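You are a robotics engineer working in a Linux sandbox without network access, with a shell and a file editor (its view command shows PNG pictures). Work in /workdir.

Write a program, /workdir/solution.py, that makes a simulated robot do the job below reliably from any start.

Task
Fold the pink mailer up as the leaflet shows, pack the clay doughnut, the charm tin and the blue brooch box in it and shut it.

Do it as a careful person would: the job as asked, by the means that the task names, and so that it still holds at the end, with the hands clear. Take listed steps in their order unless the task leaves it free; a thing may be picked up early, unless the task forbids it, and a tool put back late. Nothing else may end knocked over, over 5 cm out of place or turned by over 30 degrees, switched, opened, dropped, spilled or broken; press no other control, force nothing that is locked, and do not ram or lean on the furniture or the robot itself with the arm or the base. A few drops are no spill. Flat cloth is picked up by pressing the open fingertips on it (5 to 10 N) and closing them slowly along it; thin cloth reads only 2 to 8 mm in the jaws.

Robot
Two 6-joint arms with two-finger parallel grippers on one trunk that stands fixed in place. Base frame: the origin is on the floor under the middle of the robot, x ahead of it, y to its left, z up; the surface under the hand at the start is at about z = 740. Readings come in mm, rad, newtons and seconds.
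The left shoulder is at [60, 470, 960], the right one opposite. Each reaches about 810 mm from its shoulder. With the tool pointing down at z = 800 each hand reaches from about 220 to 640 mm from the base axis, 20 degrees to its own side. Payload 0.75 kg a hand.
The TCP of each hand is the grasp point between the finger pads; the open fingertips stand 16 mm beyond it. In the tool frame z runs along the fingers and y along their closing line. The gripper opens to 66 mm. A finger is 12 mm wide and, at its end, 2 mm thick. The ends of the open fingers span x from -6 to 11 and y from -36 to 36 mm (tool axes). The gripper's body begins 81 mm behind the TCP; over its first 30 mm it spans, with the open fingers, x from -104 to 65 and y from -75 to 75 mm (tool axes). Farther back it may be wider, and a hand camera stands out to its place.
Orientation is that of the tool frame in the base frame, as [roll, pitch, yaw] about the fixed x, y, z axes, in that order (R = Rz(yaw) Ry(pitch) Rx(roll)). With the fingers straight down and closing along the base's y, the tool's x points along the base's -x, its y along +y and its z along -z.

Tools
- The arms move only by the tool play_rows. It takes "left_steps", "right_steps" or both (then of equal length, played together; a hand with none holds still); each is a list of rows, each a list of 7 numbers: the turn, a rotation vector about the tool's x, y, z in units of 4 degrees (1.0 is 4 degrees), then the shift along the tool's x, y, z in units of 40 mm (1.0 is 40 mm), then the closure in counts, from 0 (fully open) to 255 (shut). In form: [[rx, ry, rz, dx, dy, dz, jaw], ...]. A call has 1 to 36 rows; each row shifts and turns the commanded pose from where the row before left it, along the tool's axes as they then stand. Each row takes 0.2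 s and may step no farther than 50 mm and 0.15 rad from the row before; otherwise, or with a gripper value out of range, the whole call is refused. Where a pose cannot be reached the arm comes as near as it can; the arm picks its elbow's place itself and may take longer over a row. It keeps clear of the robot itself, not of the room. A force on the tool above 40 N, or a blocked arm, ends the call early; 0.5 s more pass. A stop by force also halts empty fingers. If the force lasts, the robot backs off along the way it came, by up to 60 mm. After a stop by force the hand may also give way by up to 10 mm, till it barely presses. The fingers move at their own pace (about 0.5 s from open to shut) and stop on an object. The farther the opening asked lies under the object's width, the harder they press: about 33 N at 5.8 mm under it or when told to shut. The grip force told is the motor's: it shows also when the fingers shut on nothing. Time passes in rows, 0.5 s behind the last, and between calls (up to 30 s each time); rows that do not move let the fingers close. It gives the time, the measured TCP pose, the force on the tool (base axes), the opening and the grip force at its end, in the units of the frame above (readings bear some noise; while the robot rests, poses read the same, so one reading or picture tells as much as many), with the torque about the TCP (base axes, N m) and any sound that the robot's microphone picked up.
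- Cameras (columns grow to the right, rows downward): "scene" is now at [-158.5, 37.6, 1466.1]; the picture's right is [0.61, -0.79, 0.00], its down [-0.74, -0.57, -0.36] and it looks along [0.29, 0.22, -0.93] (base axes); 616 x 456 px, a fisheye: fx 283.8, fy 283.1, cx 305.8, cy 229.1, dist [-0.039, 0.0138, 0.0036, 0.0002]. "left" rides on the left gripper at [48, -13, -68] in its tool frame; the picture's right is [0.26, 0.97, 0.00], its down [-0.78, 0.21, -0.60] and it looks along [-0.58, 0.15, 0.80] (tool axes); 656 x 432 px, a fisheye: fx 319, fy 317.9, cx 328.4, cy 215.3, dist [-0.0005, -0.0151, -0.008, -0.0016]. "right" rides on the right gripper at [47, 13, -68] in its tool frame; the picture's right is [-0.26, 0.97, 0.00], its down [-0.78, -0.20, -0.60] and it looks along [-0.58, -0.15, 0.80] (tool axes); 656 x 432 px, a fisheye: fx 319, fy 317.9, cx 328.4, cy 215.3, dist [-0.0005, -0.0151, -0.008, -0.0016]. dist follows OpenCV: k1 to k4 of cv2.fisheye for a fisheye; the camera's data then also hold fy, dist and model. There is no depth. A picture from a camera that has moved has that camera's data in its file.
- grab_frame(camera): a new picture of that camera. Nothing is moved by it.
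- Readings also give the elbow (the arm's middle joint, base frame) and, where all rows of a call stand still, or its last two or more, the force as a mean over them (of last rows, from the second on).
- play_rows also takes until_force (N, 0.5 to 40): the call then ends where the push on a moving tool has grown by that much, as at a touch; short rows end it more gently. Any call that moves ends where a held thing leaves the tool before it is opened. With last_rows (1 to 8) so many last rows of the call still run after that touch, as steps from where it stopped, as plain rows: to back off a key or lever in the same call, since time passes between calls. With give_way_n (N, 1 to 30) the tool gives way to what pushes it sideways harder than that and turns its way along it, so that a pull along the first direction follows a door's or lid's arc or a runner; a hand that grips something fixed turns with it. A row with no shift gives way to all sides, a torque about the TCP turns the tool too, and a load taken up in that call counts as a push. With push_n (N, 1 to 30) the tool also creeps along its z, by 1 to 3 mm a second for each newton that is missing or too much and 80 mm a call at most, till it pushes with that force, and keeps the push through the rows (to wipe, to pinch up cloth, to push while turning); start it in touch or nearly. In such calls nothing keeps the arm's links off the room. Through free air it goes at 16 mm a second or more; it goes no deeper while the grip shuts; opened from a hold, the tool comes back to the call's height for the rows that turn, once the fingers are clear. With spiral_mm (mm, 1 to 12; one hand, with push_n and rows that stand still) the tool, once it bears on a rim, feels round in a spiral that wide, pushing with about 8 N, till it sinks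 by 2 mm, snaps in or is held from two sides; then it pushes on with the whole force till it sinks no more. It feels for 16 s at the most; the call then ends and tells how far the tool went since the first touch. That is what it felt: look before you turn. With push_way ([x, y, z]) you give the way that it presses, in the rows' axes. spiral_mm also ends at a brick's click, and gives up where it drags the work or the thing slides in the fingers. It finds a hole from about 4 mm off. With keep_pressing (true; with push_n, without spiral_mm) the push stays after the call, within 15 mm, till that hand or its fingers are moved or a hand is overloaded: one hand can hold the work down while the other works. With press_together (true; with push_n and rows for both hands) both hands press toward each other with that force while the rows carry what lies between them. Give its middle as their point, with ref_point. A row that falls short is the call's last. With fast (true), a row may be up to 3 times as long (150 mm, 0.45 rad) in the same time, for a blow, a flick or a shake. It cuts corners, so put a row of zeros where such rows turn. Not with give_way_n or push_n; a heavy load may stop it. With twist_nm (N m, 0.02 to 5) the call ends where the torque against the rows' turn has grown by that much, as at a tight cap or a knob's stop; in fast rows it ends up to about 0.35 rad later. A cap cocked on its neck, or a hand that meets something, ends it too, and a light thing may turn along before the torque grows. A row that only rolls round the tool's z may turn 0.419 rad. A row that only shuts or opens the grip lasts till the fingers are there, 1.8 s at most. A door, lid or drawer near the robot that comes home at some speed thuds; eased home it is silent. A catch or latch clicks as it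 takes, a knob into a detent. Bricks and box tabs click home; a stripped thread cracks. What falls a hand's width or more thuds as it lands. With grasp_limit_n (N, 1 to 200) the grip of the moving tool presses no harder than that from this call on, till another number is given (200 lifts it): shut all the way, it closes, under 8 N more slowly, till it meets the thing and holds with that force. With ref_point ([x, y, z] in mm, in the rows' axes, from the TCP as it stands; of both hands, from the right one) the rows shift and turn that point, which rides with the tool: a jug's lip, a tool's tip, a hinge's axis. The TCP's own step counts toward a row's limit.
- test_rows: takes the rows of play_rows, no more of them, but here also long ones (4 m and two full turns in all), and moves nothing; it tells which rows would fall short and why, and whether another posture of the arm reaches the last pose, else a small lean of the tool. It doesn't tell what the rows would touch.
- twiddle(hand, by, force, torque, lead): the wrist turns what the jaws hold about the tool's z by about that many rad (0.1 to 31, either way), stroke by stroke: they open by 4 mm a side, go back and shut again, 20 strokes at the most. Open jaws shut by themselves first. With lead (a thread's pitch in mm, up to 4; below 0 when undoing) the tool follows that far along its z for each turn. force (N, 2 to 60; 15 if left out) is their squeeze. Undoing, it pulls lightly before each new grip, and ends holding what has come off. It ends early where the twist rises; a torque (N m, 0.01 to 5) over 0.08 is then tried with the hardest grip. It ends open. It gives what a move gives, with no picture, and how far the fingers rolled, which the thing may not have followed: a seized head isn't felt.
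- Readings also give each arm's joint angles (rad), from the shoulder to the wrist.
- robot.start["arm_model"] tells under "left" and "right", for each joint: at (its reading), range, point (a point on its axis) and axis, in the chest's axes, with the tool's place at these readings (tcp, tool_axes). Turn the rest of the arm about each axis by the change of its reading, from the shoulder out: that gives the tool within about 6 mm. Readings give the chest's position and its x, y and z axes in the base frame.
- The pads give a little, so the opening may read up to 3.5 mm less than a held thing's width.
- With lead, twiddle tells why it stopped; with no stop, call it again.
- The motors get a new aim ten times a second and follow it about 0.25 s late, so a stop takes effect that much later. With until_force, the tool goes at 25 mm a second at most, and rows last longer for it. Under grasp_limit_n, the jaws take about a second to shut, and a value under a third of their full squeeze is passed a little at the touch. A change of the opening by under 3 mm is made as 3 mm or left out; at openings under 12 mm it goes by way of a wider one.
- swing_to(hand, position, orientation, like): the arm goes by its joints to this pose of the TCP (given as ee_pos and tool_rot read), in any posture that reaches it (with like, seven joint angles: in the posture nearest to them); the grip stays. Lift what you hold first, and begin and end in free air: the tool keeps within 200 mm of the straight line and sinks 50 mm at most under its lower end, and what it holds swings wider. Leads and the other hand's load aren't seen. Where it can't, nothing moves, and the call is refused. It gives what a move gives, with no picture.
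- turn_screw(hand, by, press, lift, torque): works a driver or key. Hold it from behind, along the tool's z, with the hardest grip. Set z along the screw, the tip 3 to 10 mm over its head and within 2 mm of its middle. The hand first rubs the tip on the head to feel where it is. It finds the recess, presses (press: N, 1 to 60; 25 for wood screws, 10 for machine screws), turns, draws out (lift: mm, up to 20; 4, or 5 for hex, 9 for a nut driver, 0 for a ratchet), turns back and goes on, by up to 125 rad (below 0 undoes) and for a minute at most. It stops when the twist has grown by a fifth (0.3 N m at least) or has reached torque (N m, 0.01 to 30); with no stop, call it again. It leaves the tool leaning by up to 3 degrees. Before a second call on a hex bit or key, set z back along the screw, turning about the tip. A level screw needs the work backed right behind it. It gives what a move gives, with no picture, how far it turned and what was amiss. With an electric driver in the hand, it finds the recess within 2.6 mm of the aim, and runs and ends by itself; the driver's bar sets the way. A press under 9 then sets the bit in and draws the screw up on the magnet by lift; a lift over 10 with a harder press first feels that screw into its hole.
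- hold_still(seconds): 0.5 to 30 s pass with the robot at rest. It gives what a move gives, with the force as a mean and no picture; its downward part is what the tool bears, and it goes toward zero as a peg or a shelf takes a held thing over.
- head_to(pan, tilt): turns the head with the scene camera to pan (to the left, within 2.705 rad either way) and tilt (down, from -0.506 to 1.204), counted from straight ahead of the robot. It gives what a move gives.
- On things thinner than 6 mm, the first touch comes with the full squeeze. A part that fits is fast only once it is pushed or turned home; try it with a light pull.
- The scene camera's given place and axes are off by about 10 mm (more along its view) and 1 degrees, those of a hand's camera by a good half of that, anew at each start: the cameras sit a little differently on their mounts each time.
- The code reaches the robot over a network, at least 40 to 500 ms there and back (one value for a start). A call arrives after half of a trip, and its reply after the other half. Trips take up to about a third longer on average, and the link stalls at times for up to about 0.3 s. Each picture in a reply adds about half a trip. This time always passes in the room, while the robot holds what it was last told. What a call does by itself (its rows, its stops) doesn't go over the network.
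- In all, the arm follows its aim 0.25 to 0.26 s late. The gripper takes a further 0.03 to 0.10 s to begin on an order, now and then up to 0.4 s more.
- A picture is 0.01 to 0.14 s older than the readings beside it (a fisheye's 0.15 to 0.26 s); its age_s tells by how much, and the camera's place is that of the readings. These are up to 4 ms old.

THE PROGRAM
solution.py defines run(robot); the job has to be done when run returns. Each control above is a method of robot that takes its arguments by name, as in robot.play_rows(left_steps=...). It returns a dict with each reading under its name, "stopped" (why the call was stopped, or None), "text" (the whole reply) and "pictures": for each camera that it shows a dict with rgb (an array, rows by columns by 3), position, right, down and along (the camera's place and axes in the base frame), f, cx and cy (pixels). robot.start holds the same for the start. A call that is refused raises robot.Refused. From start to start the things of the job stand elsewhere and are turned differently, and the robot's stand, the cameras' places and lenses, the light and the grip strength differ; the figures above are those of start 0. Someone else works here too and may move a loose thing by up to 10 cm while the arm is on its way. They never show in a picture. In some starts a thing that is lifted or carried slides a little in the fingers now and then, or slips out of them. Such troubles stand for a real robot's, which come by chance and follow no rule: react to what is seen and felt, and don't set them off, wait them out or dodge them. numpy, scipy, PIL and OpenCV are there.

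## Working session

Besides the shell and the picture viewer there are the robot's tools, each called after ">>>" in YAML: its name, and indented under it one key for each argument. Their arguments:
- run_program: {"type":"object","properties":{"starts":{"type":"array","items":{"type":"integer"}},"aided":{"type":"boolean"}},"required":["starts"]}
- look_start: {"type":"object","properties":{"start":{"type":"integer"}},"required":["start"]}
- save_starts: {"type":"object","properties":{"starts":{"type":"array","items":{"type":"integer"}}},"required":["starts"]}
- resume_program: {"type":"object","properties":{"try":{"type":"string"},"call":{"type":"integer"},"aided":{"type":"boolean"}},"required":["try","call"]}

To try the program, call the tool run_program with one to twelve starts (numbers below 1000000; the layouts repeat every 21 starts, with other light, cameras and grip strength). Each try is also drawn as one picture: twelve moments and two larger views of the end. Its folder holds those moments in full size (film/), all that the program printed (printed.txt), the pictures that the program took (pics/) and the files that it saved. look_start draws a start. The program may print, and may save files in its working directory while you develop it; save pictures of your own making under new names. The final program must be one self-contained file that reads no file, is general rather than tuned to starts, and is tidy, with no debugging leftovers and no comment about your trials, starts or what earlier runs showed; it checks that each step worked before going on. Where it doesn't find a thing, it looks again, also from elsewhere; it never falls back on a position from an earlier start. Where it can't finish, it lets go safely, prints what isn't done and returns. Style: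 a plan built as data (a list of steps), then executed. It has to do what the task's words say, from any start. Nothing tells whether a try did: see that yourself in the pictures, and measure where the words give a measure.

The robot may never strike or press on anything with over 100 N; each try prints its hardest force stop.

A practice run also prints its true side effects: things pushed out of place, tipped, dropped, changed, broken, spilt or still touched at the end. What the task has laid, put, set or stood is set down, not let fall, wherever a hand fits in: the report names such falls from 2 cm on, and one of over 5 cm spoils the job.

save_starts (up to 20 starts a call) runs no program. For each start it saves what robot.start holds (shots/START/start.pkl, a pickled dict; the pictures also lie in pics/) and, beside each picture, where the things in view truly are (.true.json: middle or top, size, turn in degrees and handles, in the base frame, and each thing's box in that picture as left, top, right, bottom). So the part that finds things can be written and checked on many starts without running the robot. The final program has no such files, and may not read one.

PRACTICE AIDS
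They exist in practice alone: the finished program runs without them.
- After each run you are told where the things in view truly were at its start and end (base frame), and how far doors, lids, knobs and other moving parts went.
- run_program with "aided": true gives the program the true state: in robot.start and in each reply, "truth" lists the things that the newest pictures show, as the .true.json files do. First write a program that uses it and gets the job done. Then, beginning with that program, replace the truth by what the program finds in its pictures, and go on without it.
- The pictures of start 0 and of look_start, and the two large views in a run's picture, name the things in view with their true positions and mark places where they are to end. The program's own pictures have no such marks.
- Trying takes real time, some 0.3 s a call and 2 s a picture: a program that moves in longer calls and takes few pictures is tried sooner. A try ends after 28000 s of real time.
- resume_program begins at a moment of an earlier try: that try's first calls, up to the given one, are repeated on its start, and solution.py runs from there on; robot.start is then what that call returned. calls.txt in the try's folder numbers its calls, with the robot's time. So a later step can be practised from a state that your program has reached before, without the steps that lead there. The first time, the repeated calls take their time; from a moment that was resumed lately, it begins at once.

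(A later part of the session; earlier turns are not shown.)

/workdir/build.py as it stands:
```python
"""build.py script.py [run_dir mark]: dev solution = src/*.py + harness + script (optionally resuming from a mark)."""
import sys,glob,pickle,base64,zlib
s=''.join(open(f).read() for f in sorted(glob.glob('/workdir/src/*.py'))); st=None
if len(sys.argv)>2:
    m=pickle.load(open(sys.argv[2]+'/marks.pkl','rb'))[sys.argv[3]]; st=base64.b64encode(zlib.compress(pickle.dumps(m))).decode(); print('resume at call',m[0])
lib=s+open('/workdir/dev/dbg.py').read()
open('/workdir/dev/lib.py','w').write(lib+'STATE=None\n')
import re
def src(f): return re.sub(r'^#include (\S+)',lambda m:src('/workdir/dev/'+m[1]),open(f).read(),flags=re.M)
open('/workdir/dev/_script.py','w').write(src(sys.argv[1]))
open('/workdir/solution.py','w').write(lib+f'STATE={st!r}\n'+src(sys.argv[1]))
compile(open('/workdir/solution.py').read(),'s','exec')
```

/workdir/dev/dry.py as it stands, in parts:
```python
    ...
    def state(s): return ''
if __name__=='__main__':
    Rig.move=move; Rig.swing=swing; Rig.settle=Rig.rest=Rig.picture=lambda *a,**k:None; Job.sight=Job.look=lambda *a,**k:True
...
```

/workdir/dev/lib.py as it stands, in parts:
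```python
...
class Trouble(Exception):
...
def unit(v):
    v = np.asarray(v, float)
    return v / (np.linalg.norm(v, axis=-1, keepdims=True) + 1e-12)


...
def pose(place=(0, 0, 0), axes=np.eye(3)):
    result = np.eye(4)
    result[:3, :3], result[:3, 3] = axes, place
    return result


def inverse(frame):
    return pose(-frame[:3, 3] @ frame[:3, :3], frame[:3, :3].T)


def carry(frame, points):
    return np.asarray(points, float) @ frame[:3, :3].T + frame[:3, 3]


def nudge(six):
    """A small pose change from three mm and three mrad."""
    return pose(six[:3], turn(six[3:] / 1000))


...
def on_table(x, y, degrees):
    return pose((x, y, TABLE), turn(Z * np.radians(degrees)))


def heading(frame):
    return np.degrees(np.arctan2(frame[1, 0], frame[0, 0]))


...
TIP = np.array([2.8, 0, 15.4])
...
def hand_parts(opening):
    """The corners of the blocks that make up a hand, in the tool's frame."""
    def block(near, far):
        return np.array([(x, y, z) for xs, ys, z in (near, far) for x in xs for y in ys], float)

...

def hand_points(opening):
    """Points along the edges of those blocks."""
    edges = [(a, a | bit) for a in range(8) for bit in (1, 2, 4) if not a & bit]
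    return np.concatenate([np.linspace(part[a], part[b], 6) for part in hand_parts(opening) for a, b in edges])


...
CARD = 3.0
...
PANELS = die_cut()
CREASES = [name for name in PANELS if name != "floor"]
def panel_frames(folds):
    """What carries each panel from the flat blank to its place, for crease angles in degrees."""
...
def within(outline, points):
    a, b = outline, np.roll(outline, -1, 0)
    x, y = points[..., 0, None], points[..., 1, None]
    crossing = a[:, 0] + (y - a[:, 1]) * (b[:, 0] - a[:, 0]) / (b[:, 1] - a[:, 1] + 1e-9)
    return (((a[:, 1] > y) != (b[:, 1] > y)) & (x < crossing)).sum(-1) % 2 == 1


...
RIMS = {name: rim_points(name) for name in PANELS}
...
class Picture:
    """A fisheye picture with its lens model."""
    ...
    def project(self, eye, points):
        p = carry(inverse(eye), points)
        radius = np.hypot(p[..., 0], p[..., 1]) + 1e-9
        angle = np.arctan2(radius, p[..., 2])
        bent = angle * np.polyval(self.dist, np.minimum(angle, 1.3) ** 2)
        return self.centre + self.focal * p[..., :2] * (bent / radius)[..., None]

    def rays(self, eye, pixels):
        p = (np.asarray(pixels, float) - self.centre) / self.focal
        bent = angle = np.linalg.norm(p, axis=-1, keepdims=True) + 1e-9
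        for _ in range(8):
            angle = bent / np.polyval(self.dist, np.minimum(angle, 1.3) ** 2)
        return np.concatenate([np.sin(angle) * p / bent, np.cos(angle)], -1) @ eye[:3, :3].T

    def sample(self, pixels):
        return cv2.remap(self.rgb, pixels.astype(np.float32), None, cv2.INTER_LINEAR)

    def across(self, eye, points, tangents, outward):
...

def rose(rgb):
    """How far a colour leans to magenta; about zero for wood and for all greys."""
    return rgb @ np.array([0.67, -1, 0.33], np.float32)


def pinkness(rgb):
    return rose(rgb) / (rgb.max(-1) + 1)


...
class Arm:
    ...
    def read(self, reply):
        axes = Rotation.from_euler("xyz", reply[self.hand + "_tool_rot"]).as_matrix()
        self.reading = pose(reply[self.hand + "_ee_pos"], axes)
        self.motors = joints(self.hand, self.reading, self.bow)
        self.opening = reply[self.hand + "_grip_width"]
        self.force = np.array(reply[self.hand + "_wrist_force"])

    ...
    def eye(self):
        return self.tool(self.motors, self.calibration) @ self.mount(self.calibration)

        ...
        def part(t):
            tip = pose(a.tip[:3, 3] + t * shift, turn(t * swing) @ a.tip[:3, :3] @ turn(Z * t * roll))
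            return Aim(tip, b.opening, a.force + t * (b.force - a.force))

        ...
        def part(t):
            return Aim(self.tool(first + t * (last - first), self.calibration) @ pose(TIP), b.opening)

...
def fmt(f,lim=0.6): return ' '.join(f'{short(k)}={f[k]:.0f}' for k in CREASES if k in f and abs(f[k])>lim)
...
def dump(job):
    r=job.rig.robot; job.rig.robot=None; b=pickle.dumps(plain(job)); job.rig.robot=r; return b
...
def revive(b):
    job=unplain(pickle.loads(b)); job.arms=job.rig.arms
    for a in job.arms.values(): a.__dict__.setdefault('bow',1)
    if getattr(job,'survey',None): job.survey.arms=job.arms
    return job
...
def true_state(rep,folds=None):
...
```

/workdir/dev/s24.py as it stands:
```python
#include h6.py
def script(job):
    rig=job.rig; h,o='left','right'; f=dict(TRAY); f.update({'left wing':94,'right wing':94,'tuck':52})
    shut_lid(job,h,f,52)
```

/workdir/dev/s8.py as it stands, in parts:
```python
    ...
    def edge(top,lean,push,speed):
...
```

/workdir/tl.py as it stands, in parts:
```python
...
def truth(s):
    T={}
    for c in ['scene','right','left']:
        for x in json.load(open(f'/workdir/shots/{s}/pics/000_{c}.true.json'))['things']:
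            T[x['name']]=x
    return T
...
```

View /tmp/a.png

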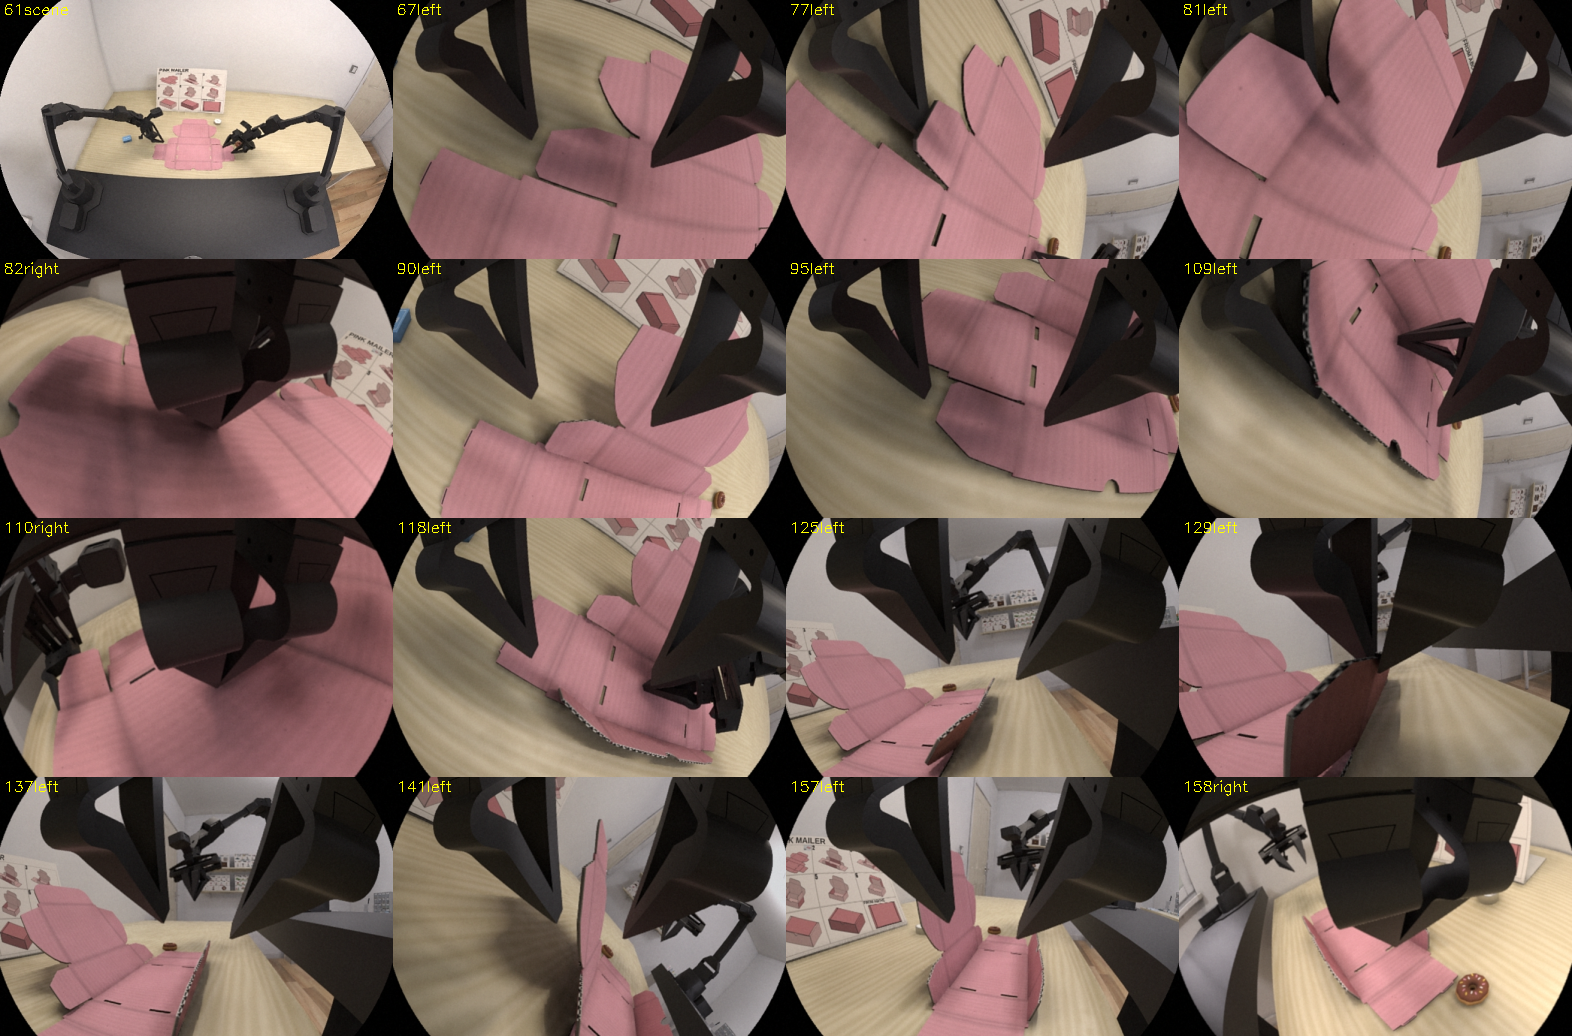

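View /tmp/b.png

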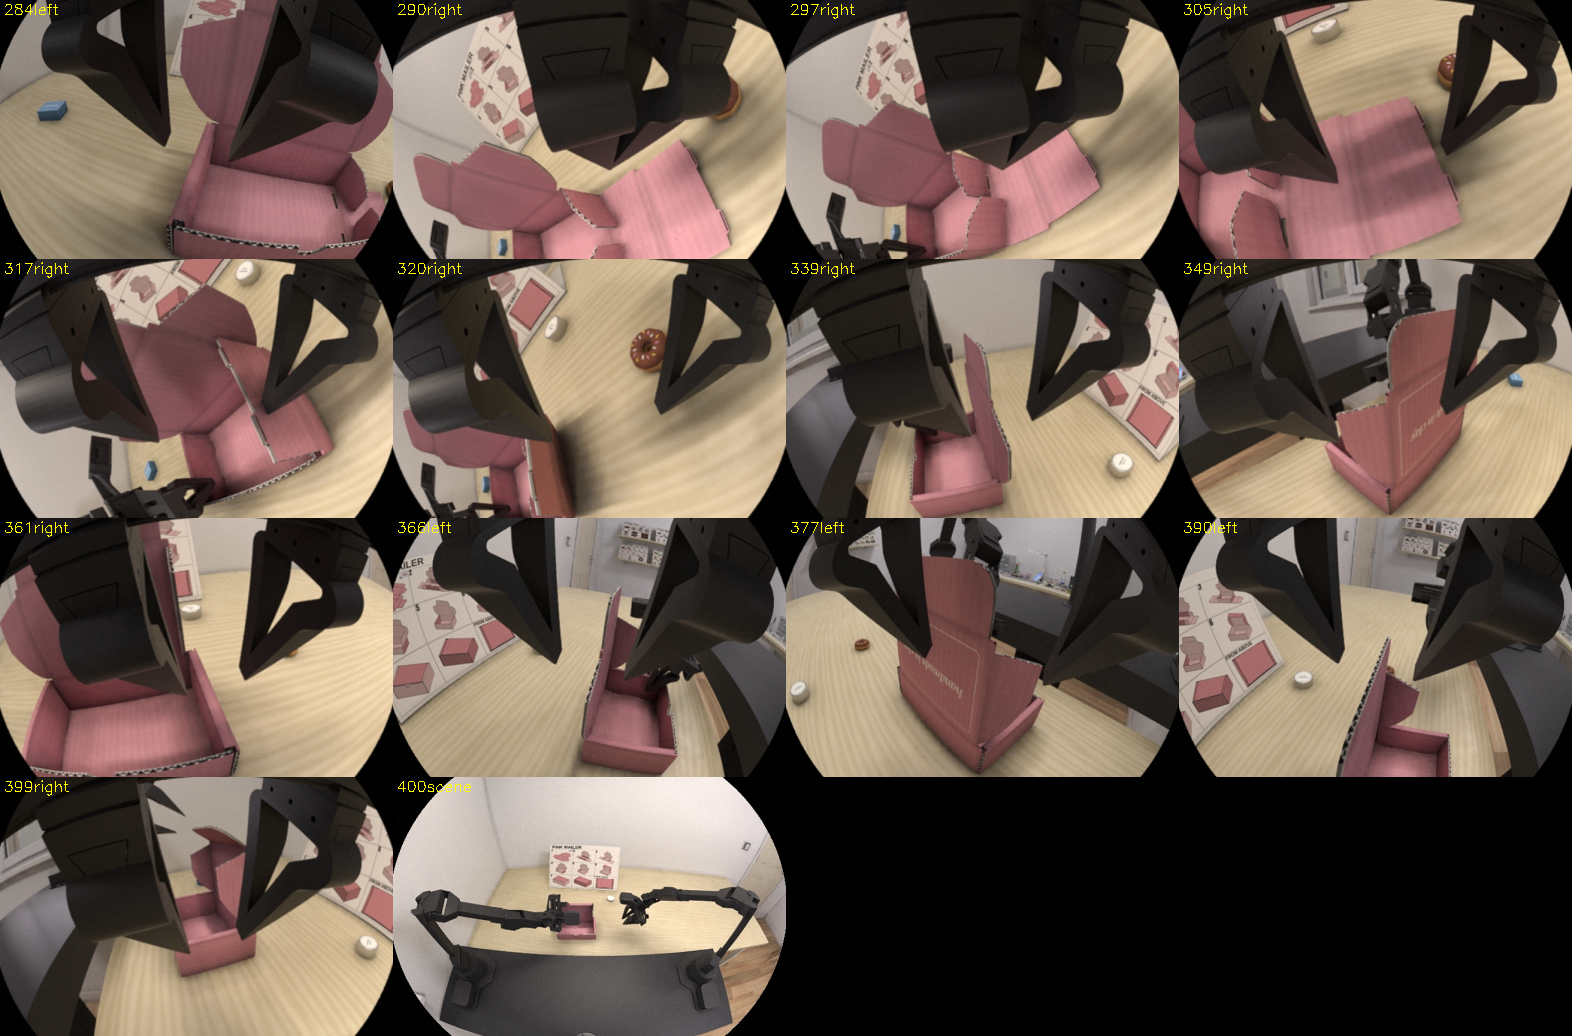

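```bash
cd /workdir; cat > src/c_watch.py <<'EOF'
# ---------------------------------------------------------------- fitting the folded mailer to pictures

def moved_by(name):
    return [name] + moved_by(PANELS[name][0]) if name in CREASES else []


def panel_map():
    """For each mm of the flat blank the index of its panel, or -1."""
    places = np.stack(np.meshgrid(np.arange(-299.5, 300), np.arange(-299.5, 300), indexing="ij"), -1)
    return np.max([np.where(within(panel[3], places), n, -1) for n, panel in enumerate(PANELS.values())], axis=0)


PANEL_MAP = panel_map()
MOVES = np.array([[crease in moved_by(name) for crease in CREASES] for name in PANELS])
RIM_PANEL = np.concatenate([np.full(len(RIMS[name][0]), n) for n, name in enumerate(PANELS)])
RIM_POINT, RIM_NORMAL, RIM_CUT = (np.concatenate(part) for part in zip(*RIMS.values()))
CREASE_POINT = np.array([(*PANELS[name][1], CARD / 2, 1) for name in CREASES])
CREASE_AXIS = np.array([PANELS[name][2] for name in CREASES])


class Mailer:
    """The mailer's place on the table and its crease angles in degrees."""

    def __init__(self, place, folds):
        self.place, self.folds = place, {name: folds.get(name, 0.0) for name in CREASES}
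        self.frames = place @ np.array(list(panel_frames(folds).values()))

    def changed(self, change):
        """Shifted by two mm, turned and folded on by the degrees that follow."""
        return Mailer(on_table(*(self.place[:2, 3] + change[:2]), heading(self.place) + change[2]),
                      {name: self.folds[name] + more for name, more in zip(CREASES, change[3:])})

    def flattened(self, point):
        """A point of the room as it lies to each panel."""
        return np.einsum("pi,pij->pj", point - self.frames[:, :3, 3], self.frames[:, :3, :3])

    def depth(self, origin, rays):
        """How far each ray goes before it meets card."""
        starts, ways = self.flattened(origin)[:, None], rays @ self.frames[:, :3, :3]
        nearest = np.full(len(rays), np.inf)
        for face in (0, CARD):
            length = (face - starts[..., 2]) / (ways[..., 2] + 1e-9)
            cell = np.clip(starts[..., :2] + length[..., None] * ways[..., :2] + 300, 0, 599).astype(int)
            hit = (length > 0) & (PANEL_MAP[cell[..., 0], cell[..., 1]] == np.arange(len(PANELS))[:, None])
            nearest = np.minimum(nearest, np.where(hit, length, np.inf).min(0))
        return nearest

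    def leverage(self, points, panels, ways):
        """How far points of these panels move along these ways for each unit of change."""
        pivots = np.einsum("cij,cj->ci", self.frames[1:, :3], CREASE_POINT)
        axes = np.einsum("cij,cj->ci", self.frames[1:, :3, :3], CREASE_AXIS)
        folding = (np.cross(points, ways) @ axes.T - ways @ np.cross(axes, pivots).T) * MOVES[panels]
        turning = np.cross(points - self.place[:3, 3], ways)[:, 2]
        return np.c_[ways[:, :2], np.radians(turning), np.radians(folding)]


class View:
    """A picture, the pose of its camera with its spread in mm and mrad, and how pink each pixel is."""

    def __init__(self, picture, eye, spread, hidden_by=()):
        self.picture, self.eye, self.spread = picture, eye, np.repeat(spread, 3)
        light, pink = picture.rgb.max(-1), pinkness(picture.rgb)
        clear = (light > 0.27 * np.percentile(light, 90)).astype(np.uint8)
        for points in hidden_by:
            hull = cv2.convexHull(picture.project(eye, points).round().astype(np.int32))
            cv2.fillConvexPoly(clear, hull, 0)
            cv2.polylines(clear, [hull], True, 0, 7)
        neutral = np.median(np.r_[pink[(clear > 0) & (pink < 0.1)], 0])
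        self.layers = np.dstack([np.clip((pink - neutral - 0.03) / 0.11, 0, 1), clear, rose(picture.rgb)])
        self.layers = self.layers.astype(np.float32)

    def edges(self, mailer, eye, spread):
        """For the rim points that should show: panel, leverage in pixels, reach, strength and offset of the edge."""
        picture, origin = self.picture, eye[:3, 3]
        facing = np.sign(mailer.flattened(origin)[RIM_PANEL, 2] - CARD / 2)[:, None]
        axes = mailer.frames[RIM_PANEL, :3, :3]
        outward, up = np.einsum("nij,nj->ni", axes, RIM_NORMAL), axes[:, :, 2] * facing * CARD / 2
        middles = np.einsum("nij,nj->ni", axes, RIM_POINT - Z * CARD / 2) + mailer.frames[RIM_PANEL, :3, 3]
        tangents = unit(np.cross(up, outward))
        sideways = unit(np.cross(middles - origin, tangents)) * CARD / 2
        points = middles + np.where(RIM_CUT[:, None], up, sideways)
        pixels, across = picture.across(eye, points, tangents, sideways)
        n = np.flatnonzero(((pixels > 0) & (pixels < picture.rgb.shape[1::-1])).all(1))
        n = n[mailer.depth(origin, unit(points[n] - origin)) > np.linalg.norm(points[n] - origin, axis=1) - 5]
        points, pixels, across, up = points[n], pixels[n], across[n], up[n]
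        ways = ((picture.project(eye, points[:, None] + np.eye(3) / 10) - pixels[:, None]) * across[:, None]).sum(2) * 10
        leverage = np.c_[mailer.leverage(points, RIM_PANEL[n], ways), -ways @ eye[:3, :3],
                         np.cross(ways, points - origin) @ eye[:3, :3] / 1000]
        reach = np.clip(np.linalg.norm(leverage * spread, axis=1), 1.2, 45)
        step = np.maximum(reach / 5, 0.8)
        inside, near, beyond = (np.isfinite(mailer.depth(origin, picture.rays(eye, pixels + across * d[:, None])))
                                for d in (-2.5 * step, step + 1, 2.5 * step + 1))
        fluted = RIM_CUT[n] & (-2 * (up * ways).sum(1) > 2.5 * step + 0.5)
        steps = np.arange(-15, 16)
        lines = pixels[:, None] + (across * step[:, None])[:, None] * steps[:, None]
        pink, clear, tint = np.moveaxis(sample(self.layers, lines), -1, 0)
        shows = inside & (fluted | ~(near | beyond)) & (clear[:, 12:18].min(1) > 0.5)
        fall = np.maximum(pink[:, :-4] - pink[:, 4:], 0) * (np.minimum(clear[:, :-4], clear[:, 4:]) > 0.5)
        best = (fall ** 2 * np.exp(-0.25 * (steps[2:-2] * (step / reach)[:, None]) ** 2)).argmax(1)
        weight = np.maximum(tint[:, 1:-3] - tint[:, 3:-1], 0) ** 2 * (np.abs(steps[2:-2] + 13 - best[:, None]) <= 2)
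        offset = step * (weight * steps[2:-2]).sum(1) / (weight.sum(1) + 1e-9)
        found = (fall[np.arange(len(n)), best] > 0.4) & (np.abs(offset) < 2.5 * reach) & (weight.sum(1) > 4)
        return [part[shows] for part in (RIM_PANEL[n], leverage, reach, found, offset, pixels, across, RIM_CUT[n])]


def fit_mailer(views, guess, spread):
    """The mailer that fits the views best, how sure that is, and for each panel its rim points and those found."""
    size = len(spread)
    spread = np.concatenate([spread] + [view.spread for view in views])
    change = np.zeros(len(spread))
    for narrowing in (1, 1, 0.7, 0.5, 0.35, 0.25, 0.17, 0.12, 0.08, 0.05):
        mailer, rows, misses, scales, noises, panels, founds = guess.changed(change), [], [], [], [], [], []
        for k, view in enumerate(views):
            own = np.r_[:size, size + 6 * k:size + 6 * k + 6]
            view.fitted = view.eye @ nudge(change[own[size:]])
            view.last = panel, leverage, reach, found, offset, *_ = view.edges(mailer, view.fitted, narrowing * spread[own])
            row = np.zeros((found.sum(), len(spread)))
            row[:, own] = leverage[found]
            noise = np.hypot(0.5, 0.35 * np.linalg.norm(leverage[found, size:size + 3], axis=1))
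            rows.append(row), misses.append(offset[found]), noises.append(np.maximum(noise, reach[found] / 4))
            panels.append(panel), founds.append(found)
        rows, misses, noises = np.concatenate(rows), np.concatenate(misses), np.concatenate(noises)
        wanted, weight = misses + rows @ change, np.ones(len(misses))
        for _ in range(6):
            weighted = rows.T * (weight / (3 * noises) ** 2)
            covariance = np.linalg.inv(weighted @ rows + np.diag(spread ** -2.0))
            change = covariance @ weighted @ wanted
            weight = 1 / (1 + ((rows @ change - wanted) / (1.5 * noises)) ** 2)
    panels, founds = np.concatenate(panels), np.concatenate(founds)
    return (guess.changed(change), np.sqrt(np.diag(covariance))[:size],
            np.bincount(panels, minlength=len(PANELS)), np.bincount(panels[founds], weight, len(PANELS)))


EOF
python3 - <<'EOF'
import re
s=open('/workdir/src/c_vision.py').read()
s=s.replace('''    def sample(self, pixels):
        return cv2.remap(self.rgb, pixels.astype(np.float32), None, cv2.INTER_LINEAR)
''','''    def sample(self, pixels):
        return sample(self.rgb, pixels)
''').replace('''def rose(rgb):''','''def sample(layers, pixels):
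    if not len(pixels):
        return np.zeros((*pixels.shape[:2], layers.shape[2]))
    return cv2.remap(layers, pixels.astype(np.float32), None, cv2.INTER_LINEAR)


def rose(rgb):''')
open('/workdir/src/c_vision.py','w').write(s)
s=open('/workdir/src/a_geom.py').read()
s=s.replace('''def hand_points(opening):
    """Points along the edges of those blocks."""
    edges = [(a, a | bit) for a in range(8) for bit in (1, 2, 4) if not a & bit]
    return np.concatenate([np.linspace(part[a], part[b], 6) for part in hand_parts(opening) for a, b in edges])
''','''def edge_points(block):
    return np.concatenate([np.linspace(block[a], block[a | bit], 6)
                           for a in range(8) for bit in (1, 2, 4) if not a & bit])


def hand_points(opening):
    return np.concatenate([edge_points(block) for block in hand_parts(opening)])
''')
open('/workdir/src/a_geom.py','w').write(s)
EOF
python3 build.py dev/s24.py
cat > dev/w0.py <<'EOF'
"""collect recorded views with truth -> /tmp/views.pkl"""
import sys; sys.path.insert(0,'/workdir/dev')
from lib import *
out=[]; 
for r,prev,mk in (('029_start13','021_start13','flat'),('038_start13','029_start13','walls'),('041_start13','038_start13','span'),('043_start13','041_start13','left'),('046_start13','043_start13','tuck')):
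    job=revive(pickle.load(open(f'/workdir/runs/{prev}/marks.pkl','rb'))[mk][1]); f=dict(getattr(job,'tfolds',{}))
    for n,name,kw,rep in pickle.load(open(f'/workdir/runs/{r}/rec.pkl','rb')):
        P,f=true_state(rep,f)
        if name=='grab_frame' and kw['camera']!='scene' and P is not None and 'eye' in kw:
            c=kw['camera']; p=dict(rep['pictures'][c]); p['rgb']=cv2.imdecode(p['rgb'],1)
            out.append(dict(id=f'{r[:3]}.{n}{c[0]}',cam=c,pic=p,eye=kw['eye'],tip=kw['tips'][c],place=kw['toff']@P,folds=dict(f)))
pickle.dump(out,open('/tmp/views.pkl','wb')); print(len(out))
EOF
python3 dev/w0.py
cat > dev/w1.py <<'EOF'
import sys; sys.path.insert(0,'/workdir/dev')
from lib import *
D=pickle.load(open('/tmp/views.pkl','rb'))
def view(d): 
    tcp=d['tip'][0]@pose(-TIP); return View(Picture(d['pic']),d['eye'],(0.8,5),[carry(tcp,edge_points(b)) for b in hand_parts(d['tip'][1])[4:]])
def draw(v,tag,sc=1):
    im=np.ascontiguousarray(v.picture.rgb[...,::-1]).astype(np.uint8); im[v.layers[...,1]<0.5]=im[v.layers[...,1]<0.5]//2+np.uint8([40,0,0])
    pn,lv,reach,found,off,px,ac,cut=v.last
    for p,f,c in zip(px,found,cut): cv2.circle(im,tuple(int(round(x)) for x in p),1,((0,255,0) if c else (255,255,0)) if f else (0,0,255),-1)
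    im=np.ascontiguousarray(im[::-1,::-1]); im=cv2.resize(im,(int(656*sc),int(432*sc)),interpolation=cv2.INTER_AREA); cv2.putText(im,tag,(3,14),0,0.5,(0,255,255),1); return im
def mont(ims,cols,out):
    while len(ims)%cols: ims.append(ims[0]*0)
    cv2.imwrite(out,np.vstack([np.hstack(ims[i:i+cols]) for i in range(0,len(ims),cols)]))
if __name__=='__main__':
    ims=[]; t0=time.time()
    for d in D:
        v=view(d); g=Mailer(d['place'],d['folds']); m,sd,n,k=fit_mailer([v],g,np.r_[5,5,2.5,np.full(16,5.)])
        e=(inverse(g.place)@m.place); df={c:m.folds[c]-g.folds[c] for c in CREASES}
        tip=d['tip'][0][:3,3]; sh=carry(v.fitted@inverse(v.eye),tip)-tip
        print(d['id'],np.r_[e[:2,3],heading(e)],'sd',sd[:3],'tip',sh,f'{k.sum():.0f}/{n.sum()}',fmt(df,3))
        if d['id'] in sys.argv: ims.append(draw(v,d['id'],0.8))
    print((time.time()-t0)/len(D))
    if ims: mont(ims,3,'/tmp/a.png')
EOF
python3 dev/w1.py 029.67l 029.137l 043.284l 043.297r 043.349r 043.390l | sed -E 's/ +/ /g; s/\[ /[/g'
```

```text
59
029.67l [0.2 0. -0.1] sd [1.2 1.1 0.3] tip [0. -0.1 0.2] 162/179 
029.77l [-0. 1.3 -0.2] sd [1.3 1.1 0.3] tip [0. -0.1 0.4] 242/266 
029.81l [0.4 1.4 -0.1] sd [1.2 1.4 0.4] tip [-0. -0. 0.] 91/134 Rbe=-3
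029.82r [0.5 -1.1 -0.2] sd [1.2 1.5 0.5] tip [-0. -0. -0.3] 92/125 
029.90l [0.2 0.6 -0.1] sd [1.5 1.1 0.3] tip [0. -0.1 0.4] 170/191 Rbe=-3
029.95l [0.3 -0.9 -0.1] sd [1.1 1.1 0.3] tip [-0. 0.1 -0.1] 129/156 
029.105l [-0.6 -0.2 -0.2] sd [1.3 1.4 0.4] tip [-0.1 0.1 -0.6] 139/157 
029.109l [-0.1 -1. -0.1] sd [1.7 4.4 0.4] tip [-0. 0.1 -0.2] 95/122 
029.110r [0.7 -1.6 0. ] sd [1.4 2.8 0.5] tip [-0. -0. -0.2] 84/104 
029.118l [-0.6 0.2 -0.2] sd [1.3 1.2 0.3] tip [-0. -0.1 0.1] 228/274 
029.122l [0.5 1.1 0.2] sd [1.7 1.6 0.3] tip [-0. -0.1 0.2] 252/295 
029.123r [0.5 -0.1 -0. ] sd [1.9 2.6 0.3] tip [-0. -0.1 -0.3] 108/116 
029.125l [-0.7 0.2 0.1] sd [1.6 1.3 0.3] tip [0. 0. -0.2] 317/356 
029.129l [0.8 -0.2 0.2] sd [1.2 1.4 0.3] tip [-0. 0. -0.2] 283/316 
029.137l [-0.8 0.8 -0.1] sd [1.5 1.2 0.3] tip [0. -0. -0.1] 500/578 
029.141l [0.7 0.7 -0.2] sd [1.6 2. 0.4] tip [-0. -0. 0.3] 292/339 
029.145l [-5.1 8.4 8.5] sd [1.4 3.8 0.5] tip [0.1 -0.3 0.5] 141/219 back=7 Rfe=-14 Ro=-4
029.153l [0.4 -0.3 -0.3] sd [1.6 1.9 0.3] tip [-0. -0. 0.4] 374/458 Rbe=-3
029.157l [-0.7 1.3 -0. ] sd [1.8 1.4 0.3] tip [0. -0. 0.] 272/295 
029.158r [0.2 -0.7 -0.1] sd [1.8 2.9 0.3] tip [-0. -0.1 -0.3] 145/163 
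029.160r [0.5 -1. -0.1] sd [1.7 1.1 0.4] tip [-0. 0. 0.1] 125/133 
029.164l [-0. 0.7 -0.1] sd [1.9 1.1 0.3] tip [0.1 -0.1 0.6] 227/244 
029.169l [0.5 -0.1 0. ] sd [2. 2.3 0.7] tip [-0.1 0.1 -0.4] 151/159 
029.173l [-0.4 -0.4 -0.1] sd [1.4 1.3 0.3] tip [0. 0. 0.] 389/428 
029.178l [1. -0.7 -0.1] sd [1.1 1.5 0.4] tip [-0.1 0.1 -0.5] 240/264 
029.185l [-0.5 -0.5 -0.2] sd [1.6 1. 0.4] tip [-0. 0. -0.1] 84/93 
029.197l [0.5 0.1 -0.1] sd [1.2 0.9 0.3] tip [0. -0. -0.] 298/340 
029.200l [-0.7 -0.5 -0.1] sd [1.8 2.3 0.5] tip [0.1 -0.1 0.3] 122/142 
038.160l [0.2 0.5 0.1] sd [1.6 1. 0.4] tip [0. 0.1 0.1] 127/135 
038.164r [1.6 -0.3 -0.1] sd [1.8 1.1 0.3] tip [-0.1 -0.3 -0.9] 224/237 
038.169r [0.5 -0.9 -0.1] sd [2.5 2.3 0.9] tip [-0.1 -0.1 -0.4] 111/117 
038.174r [1.2 -1.7 -0.1] sd [1.4 1.4 0.3] tip [-0. 0.1 0.1] 395/444 
038.179r [1.3 -0.3 0. ] sd [1. 1.5 0.3] tip [-0.1 -0.1 -0.2] 294/324 
038.186r [0.2 -1.1 -0.1] sd [1.4 1.1 0.3] tip [0. 0. 0.] 213/237 
038.190l [-0. 0.6 -0.2] sd [1.8 1. 0.3] tip [0.1 -0.1 0.6] 220/234 
038.195l [0.6 -0.1 0. ] sd [2.7 3.4 1.7] tip [-0.1 0. -0.2] 66/73 
038.200l [0.2 -0.3 -0.1] sd [1.4 1.3 0.3] tip [0. 0. 0.] 360/396 
038.205l [1. -1.2 -0.1] sd [1. 1.5 0.3] tip [-0.1 0.2 -0.9] 284/309 
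038.213l [-0. -0.6 -0.1] sd [1.8 1. 0.5] tip [-0. 0. -0.1] 79/87 
038.225l [0.5 0.6 0.1] sd [1.3 1. 0.3] tip [-0. 0. -0.2] 227/254 
038.229r [0.6 1.3 0. ] sd [1.5 1.1 0.3] tip [0. -0.1 -0.7] 249/302 
038.235r [0.8 0.5 0.2] sd [1.6 1.2 1.2] tip [-0. -0.1 -1.1] 80/93 
038.237l [-0.5 -1. 0.1] sd [1.7 1.7 0.5] tip [0.1 -0.2 0.5] 137/155 
041.281r [0.4 1.9 -0.1] sd [1.6 1.1 0.3] tip [-0. -0.1 -0.5] 400/454 Rbe=-9
043.284l [0.5 -0.1 -0.2] sd [1.1 1.1 0.3] tip [-0.1 0.1 -0.6] 229/247 Rbe=-5
043.290r [0.8 0.5 -0.3] sd [1.6 1. 0.3] tip [-0.1 -0.2 -0.3] 300/339 Lt=-3
043.297r [1. -1.1 -0.1] sd [1.5 1.3 0.4] tip [-0.1 0. -0.3] 314/354 
043.305r [1.4 -0. -0.1] sd [1.9 1. 0.6] tip [-0.1 -0. -0.2] 70/80 
043.317r [0.3 -0. -0. ] sd [1.3 1.1 0.4] tip [-0.1 -0. -0. ] 224/399 
043.320r [0.6 1.4 -0.6] sd [2.8 1.5 0.9] tip [-0.1 0. 0. ] 185/195 
043.339r [-0.4 1.8 0.1] sd [1.6 1. 0.3] tip [0.1 -0.1 0.1] 289/338 
043.349r [-0.5 0.9 0. ] sd [1.5 1.3 0.3] tip [0.1 -0. -1. ] 327/378 
043.361r [1.1 -0.6 0.1] sd [1.7 1.1 0.3] tip [-0. 0.1 -0.1] 255/293 
043.366l [0.5 -0.1 0.1] sd [1.6 1.1 0.3] tip [0. -0.1 0.5] 278/326 
043.377l [-0. 0.7 -0. ] sd [1.4 1.2 0.3] tip [0. 0.2 -0.3] 363/409 
043.390l [0.7 0.5 -0. ] sd [2.8 2.2 0.4] tip [0. -0. -0.] 176/190 
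043.399r [-0.2 1.9 -0.1] sd [1.7 1.1 0.4] tip [0. 0. 0.] 291/315 Lt=-5
046.402l [-0.1 0.4 0.1] sd [3.4 2.5 0.4] tip [0. -0. 0.1] 149/167 
046.427l [2.4 -8.6 0.1] sd [1.9 1.8 0.4] tip [-0.1 0.4 -0.4] 215/236 Ro=9
0.1561889405977928
```

View /tmp/a.png

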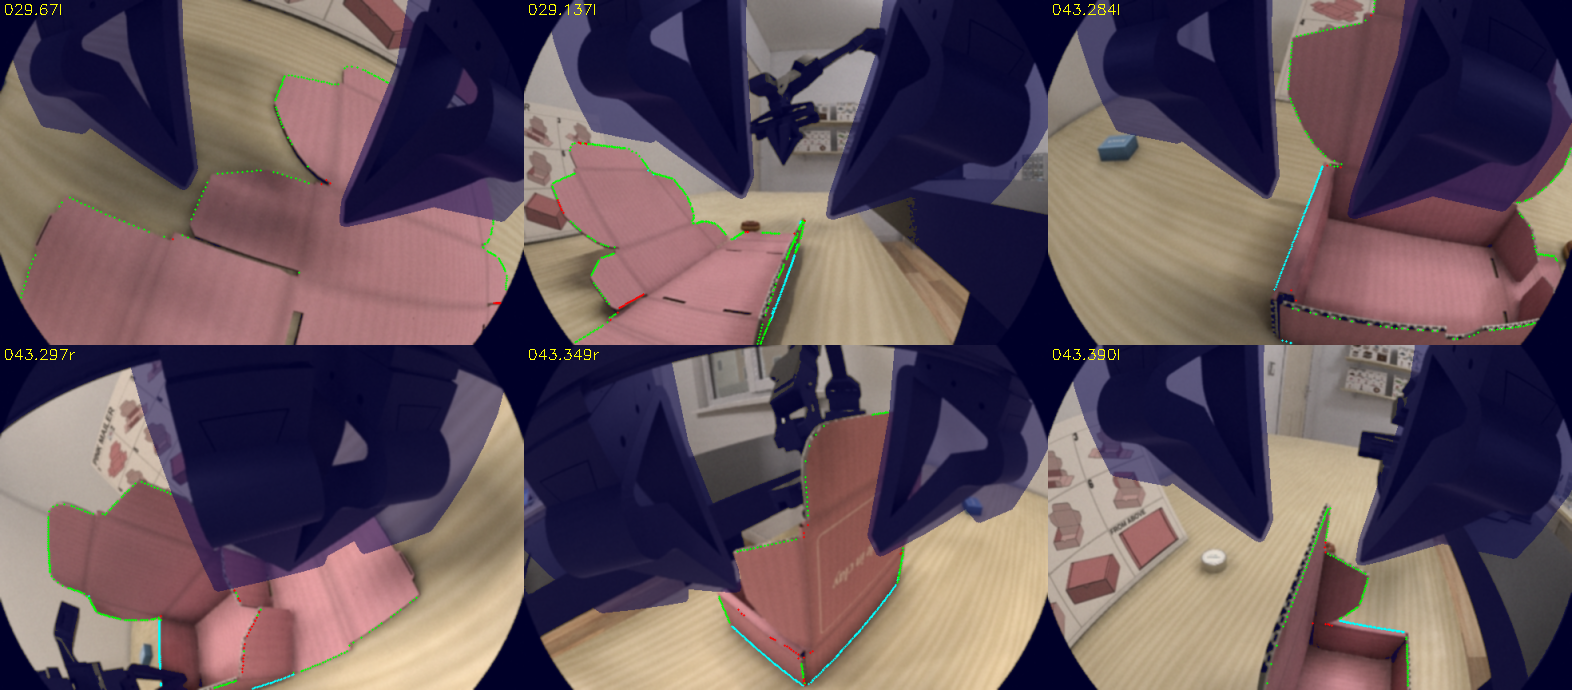

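```bash
cd /workdir
cat > dev/w2.py <<'EOF'
from w1 import *
rng=np.random.default_rng(0); K=float(sys.argv[1]); tot=bad=0
for d in D:
    v=view(d); g=Mailer(d['place'],d['folds']); sp=np.r_[np.array([5,5,2.5])*K,[1.2 if abs(g.folds[c])<3 else 5 for c in CREASES]]
    m0,_,n0,k0=fit_mailer([v],g,sp); o=[]
    for t in range(5):
        dd=rng.normal(size=19)*sp; m,sd,n,k=fit_mailer([v],g.changed(dd),sp); e=inverse(m0.place)@m.place; tot+=1
        if np.linalg.norm(e[:2,3])>3 or abs(heading(e))>1.5: bad+=1; o.append(f'{dd[:3].round()}->{np.r_[e[:2,3],heading(e)].round()} sd{sd[:2].max():.1f} {k.sum():.0f}/{n.sum()};')
    if o: print(d['id'],f'{k0.sum():.0f}/{n0.sum()}',*o)
print(bad,tot)
EOF
cd dev; (python3 w2.py 1 > /tmp/o1 &  python3 w2.py 2 > /tmp/o2; wait); cat /tmp/o1 /tmp/o2 | sed -E 's/ +/ /g; s/\[ /[/g; s/\. / /g; s/\.\]/]/g'; cd ..; python3 dev/w1.py 029.145l 046.427l 043.317r > /dev/null
```

```text
029.81l 90/135 [-10 -7 3]->[-2 -3 1] sd1.5 88/140;
029.109l 94/125 [6 3 -5]->[-0 3 -0] sd4.2 88/124;
029.110r 83/104 [-4 6 0]->[-0 3 0] sd2.9 83/106;
029.141l 292/340 [-3 10 -1]->[-0 3 0] sd2.3 270/349;
029.145l 125/226 [-0 -0 -1]->[5 -8 -8] sd4.0 72/144; [-1 -1 3]->[2 -3 0] sd4.6 133/252; [1 0 0]->[5 -5 -8] sd3.1 62/123;
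029.158r 146/163 [7 12 -0]->[1 9 -0] sd3.2 119/151; [-6 -6 2]->[-1 -3 0] sd2.1 142/166;
038.195l 66/73 [-3 -9 -1]->[-1 -3 1] sd2.8 65/74; [-7 1 3]->[-4 1 1] sd2.8 62/73; [-6 -5 4]->[-4 -5 3] sd2.7 66/74;
043.317r 224/402 [5 1 4]->[4 0 -0] sd1.3 291/381;
043.361r 259/294 [14 -9 0]->[24 0 -0] sd1.1 266/495;
046.402l 149/167 [0 3 3]->[14 -0 0] sd2.5 186/212; [7 -1 3]->[7 -1 0] sd3.3 145/161; [-1 -6 3]->[0 -8 0] sd3.3 137/154; [-6 -2 0]->[-4 -0 0] sd3.4 151/161; [3 1 1]->[5 -6 0] sd3.1 113/127;
046.427l 215/236 [6 -3 2]->[2 7 0] sd2.6 225/259; [2 5 -0]->[0 10 0] sd3.3 228/269; [3 2 -3]->[-3 8 -0] sd3.5 225/309;
22 295
029.81l 89/134 [14 1 12]->[21 -2 14] sd8.5 8/122;
029.109l 96/129 [12 5 -10]->[-1 5 -0] sd6.2 94/121;
029.110r 83/104 [25 -12 -9]->[33 -17 -9] sd7.7 12/53; [-8 11 1]->[-0 3 0] sd3.6 83/106;
029.125l 317/357 [13 5 -3]->[24 3 -8] sd1.7 209/547;
029.145l 119/208 [-0 -1 -2]->[4 -27 -9] sd5.5 75/139; [-6 2 3]->[-7 -23 -5] sd4.1 90/166; [-2 -2 5]->[-0 -14 -0] sd7.5 119/210; [2 1 1]->[3 -18 -8] sd5.3 58/117; [-14 -4 1]->[-1 -9 -0] sd6.8 116/214;
029.158r 145/163 [14 25 -0]->[0 9 -0] sd3.8 121/151; [-13 -11 4]->[-1 -4 0] sd2.1 139/166;
038.169r 110/117 [-11 -18 -1]->[2 -3 1] sd2.3 106/117;
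038.195l 67/73 [-15 2 6]->[-4 2 0] sd3.3 64/71; [-12 -9 9]->[-4 -5 3] sd3.2 66/74;
043.305r 71/80 [26 7 7]->[29 0 8] sd5.1 7/241;
043.317r 223/399 [10 2 8]->[4 0 -0] sd1.3 291/381;
043.390l 176/191 [-1 8 4]->[28 -0 4] sd3.5 180/328;
046.402l 149/167 [1 6 6]->[15 -1 -0] sd2.8 182/205; [14 -1 5]->[7 -1 0] sd4.0 144/160; [-2 -11 7]->[0 -9 0] sd4.0 134/151; [-12 -5 0]->[-4 0 -0] sd4.2 151/170; [6 2 1]->[6 -8 0] sd3.7 107/122;
046.427l 224/257 [-8 -14 -1]->[1 -7 0] sd1.9 216/237; [4 11 -1]->[1 3 0] sd3.1 225/255; [6 3 -7]->[-1 -8 0] sd2.1 210/247; [-3 -10 8]->[1 5 0] sd4.1 259/283;
27 295
```

View /tmp/a.png

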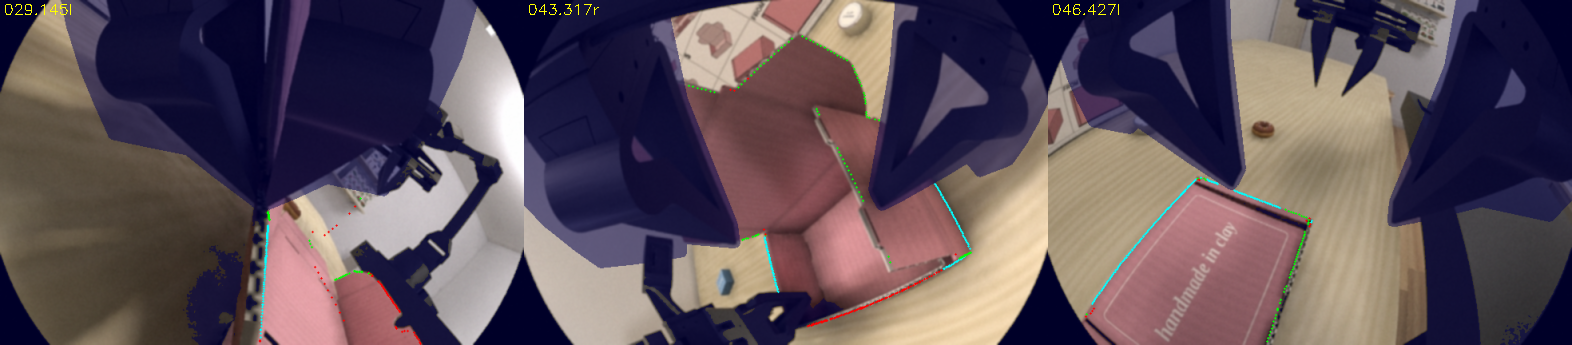

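```bash
cd /workdir; cat > /tmp/c.py <<'EOF'
import json,cv2,numpy as np
rows=[]
T=json.load(open('/workdir/shots/0/pics/000_right.true.json')); print([t for t in T['things'] if 'tin' in t['name'] or 'dough' in t['name']])
for key in ('dough','tin','brooch'):
  for cams in (('right','left'),('scene',)):
    row=[]
    for s in range(21):
        c=np.zeros((72,72,3),np.uint8)
        for cam in cams:
            for t in json.load(open(f'/workdir/shots/{s}/pics/000_{cam}.true.json'))['things']:
                if key in t['name']:
                    b=t['box']; im=cv2.imread(f'/workdir/shots/{s}/pics/000_{cam}.png'); w=72 if cam!='scene' else 36
                    c=cv2.resize(cv2.getRectSubPix(im,(w,w),((b[0]+b[2])/2,(b[1]+b[3])/2)),(72,72))
        row.append(c)
    rows.append(np.hstack(row))
cv2.imwrite('/tmp/a.png',np.vstack(rows))
import sys; sys.path.insert(0,'/workdir'); from tl import truth
for s in range(21):
    T=truth(s); print(s,*[f"{n[:7]}({t['centre'][0]:.0f},{t['centre'][1]:.0f},{t.get('yaw',0):.0f})" for n,t in sorted(T.items()) if not n.startswith('pink mailer ') and 'centre' in t])
EOF
python3 /tmp/c.py
```

```text
[{'name': 'clay doughnut', 'centre': [548.0, -24.0, 749.0], 'size': [40.0, 39.0, 18.0], 'yaw': -55.0, 'tilt': 0, 'foot_top_z': [740.0, 758.0], 'box': [364, 217, 389, 239]}, {'name': 'charm tin', 'centre': [440.0, -124.0, 750.0], 'size': [44.0, 44.0, 20.0], 'yaw': -18.0, 'tilt': 0, 'foot_top_z': [740.0, 760.0], 'box': [278, 169, 309, 201]}]Traceback (most recent call last):
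  File "/tmp/c.py", line 12, in <module>
    b=t['box']; im=cv2.imread(f'/workdir/shots/{s}/pics/000_{cam}.png'); w=72 if cam!='scene' else 36
      ~^^^^^^^
KeyError: 'box'
```

View /tmp/a.png

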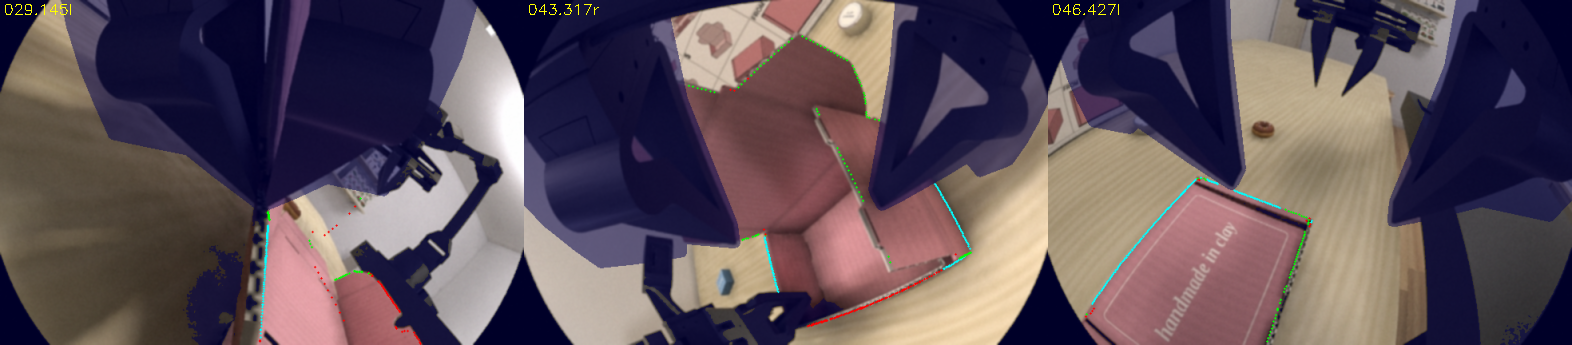

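```bash
cd /workdir; sed -i "s/if key in t\['name'\]:/if key in t['name'] and 'box' in t:/; /^T=json/d" /tmp/c.py; python3 /tmp/c.py
```

```text
0 blue br(478,368,169) charm t(440,-124,-18) clay do(548,-24,-55) pink ma(255,162,-64)
1 blue br(559,355,-97) charm t(485,-110,3) clay do(618,-193,81) pink ma(271,151,-58)
2 blue br(543,415,47) charm t(456,-53,-109) clay do(543,-78,-145) mailer (733,189,-78) pink ma(320,81,-74)
3 blue br(511,413,119) charm t(576,1,87) clay do(434,-149,62) pink ma(303,159,-96)
4 blue br(314,311,79) charm t(536,-97,2) clay do(471,-120,95) pink ma(251,25,-75)
5 blue br(532,422,-123) charm t(563,-137,35) clay do(335,-42,-122) pink ma(332,218,-110)
6 blue br(553,336,100) charm t(467,17,7) clay do(476,-88,107) pink ma(287,189,-90)
7 blue br(597,350,179) charm t(499,-16,-116) clay do(599,-123,-114) pink ma(321,183,-93)
8 blue br(566,388,-146) charm t(496,-37,-91) clay do(537,-145,-80) pink ma(352,174,-85)
9 blue br(552,362,132) charm t(383,-178,34) clay do(576,-44,92) pink ma(318,175,-122)
10 blue br(444,393,-150) charm t(444,-124,-21) clay do(530,-173,30) pink ma(427,168,-60)
11 blue br(555,323,102) charm t(554,-90,-13) clay do(622,-142,-169) pink ma(360,47,-60)
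12 blue br(521,411,59) charm t(487,-93,54) clay do(456,-167,-136) pink ma(315,82,-79)
13 blue br(458,366,113) charm t(610,-134,-156) clay do(431,-231,68) pink ma(334,77,-100)
14 blue br(521,400,31) charm t(614,-92,-176) clay do(493,-169,-81) pink ma(292,147,-102)
15 blue br(564,353,-15) charm t(616,-73,147) clay do(551,-220,-62) pink ma(356,134,-86)
16 blue br(527,375,-19) charm t(503,-119,15) clay do(503,37,-39) pink ma(381,203,-91)
17 blue br(605,335,-156) charm t(577,-111,-161) clay do(489,-44,99) pink ma(378,130,-89)
18 blue br(528,442,80) charm t(386,-93,-69) clay do(561,81,-78) pink ma(329,188,-80)
19 blue br(508,323,117) charm t(580,18,9) clay do(604,-115,-112) pink ma(290,93,-83)
20 blue br(550,101,-83) charm t(531,19,-35) clay do(481,-114,54) pink ma(327,283,-103)
```

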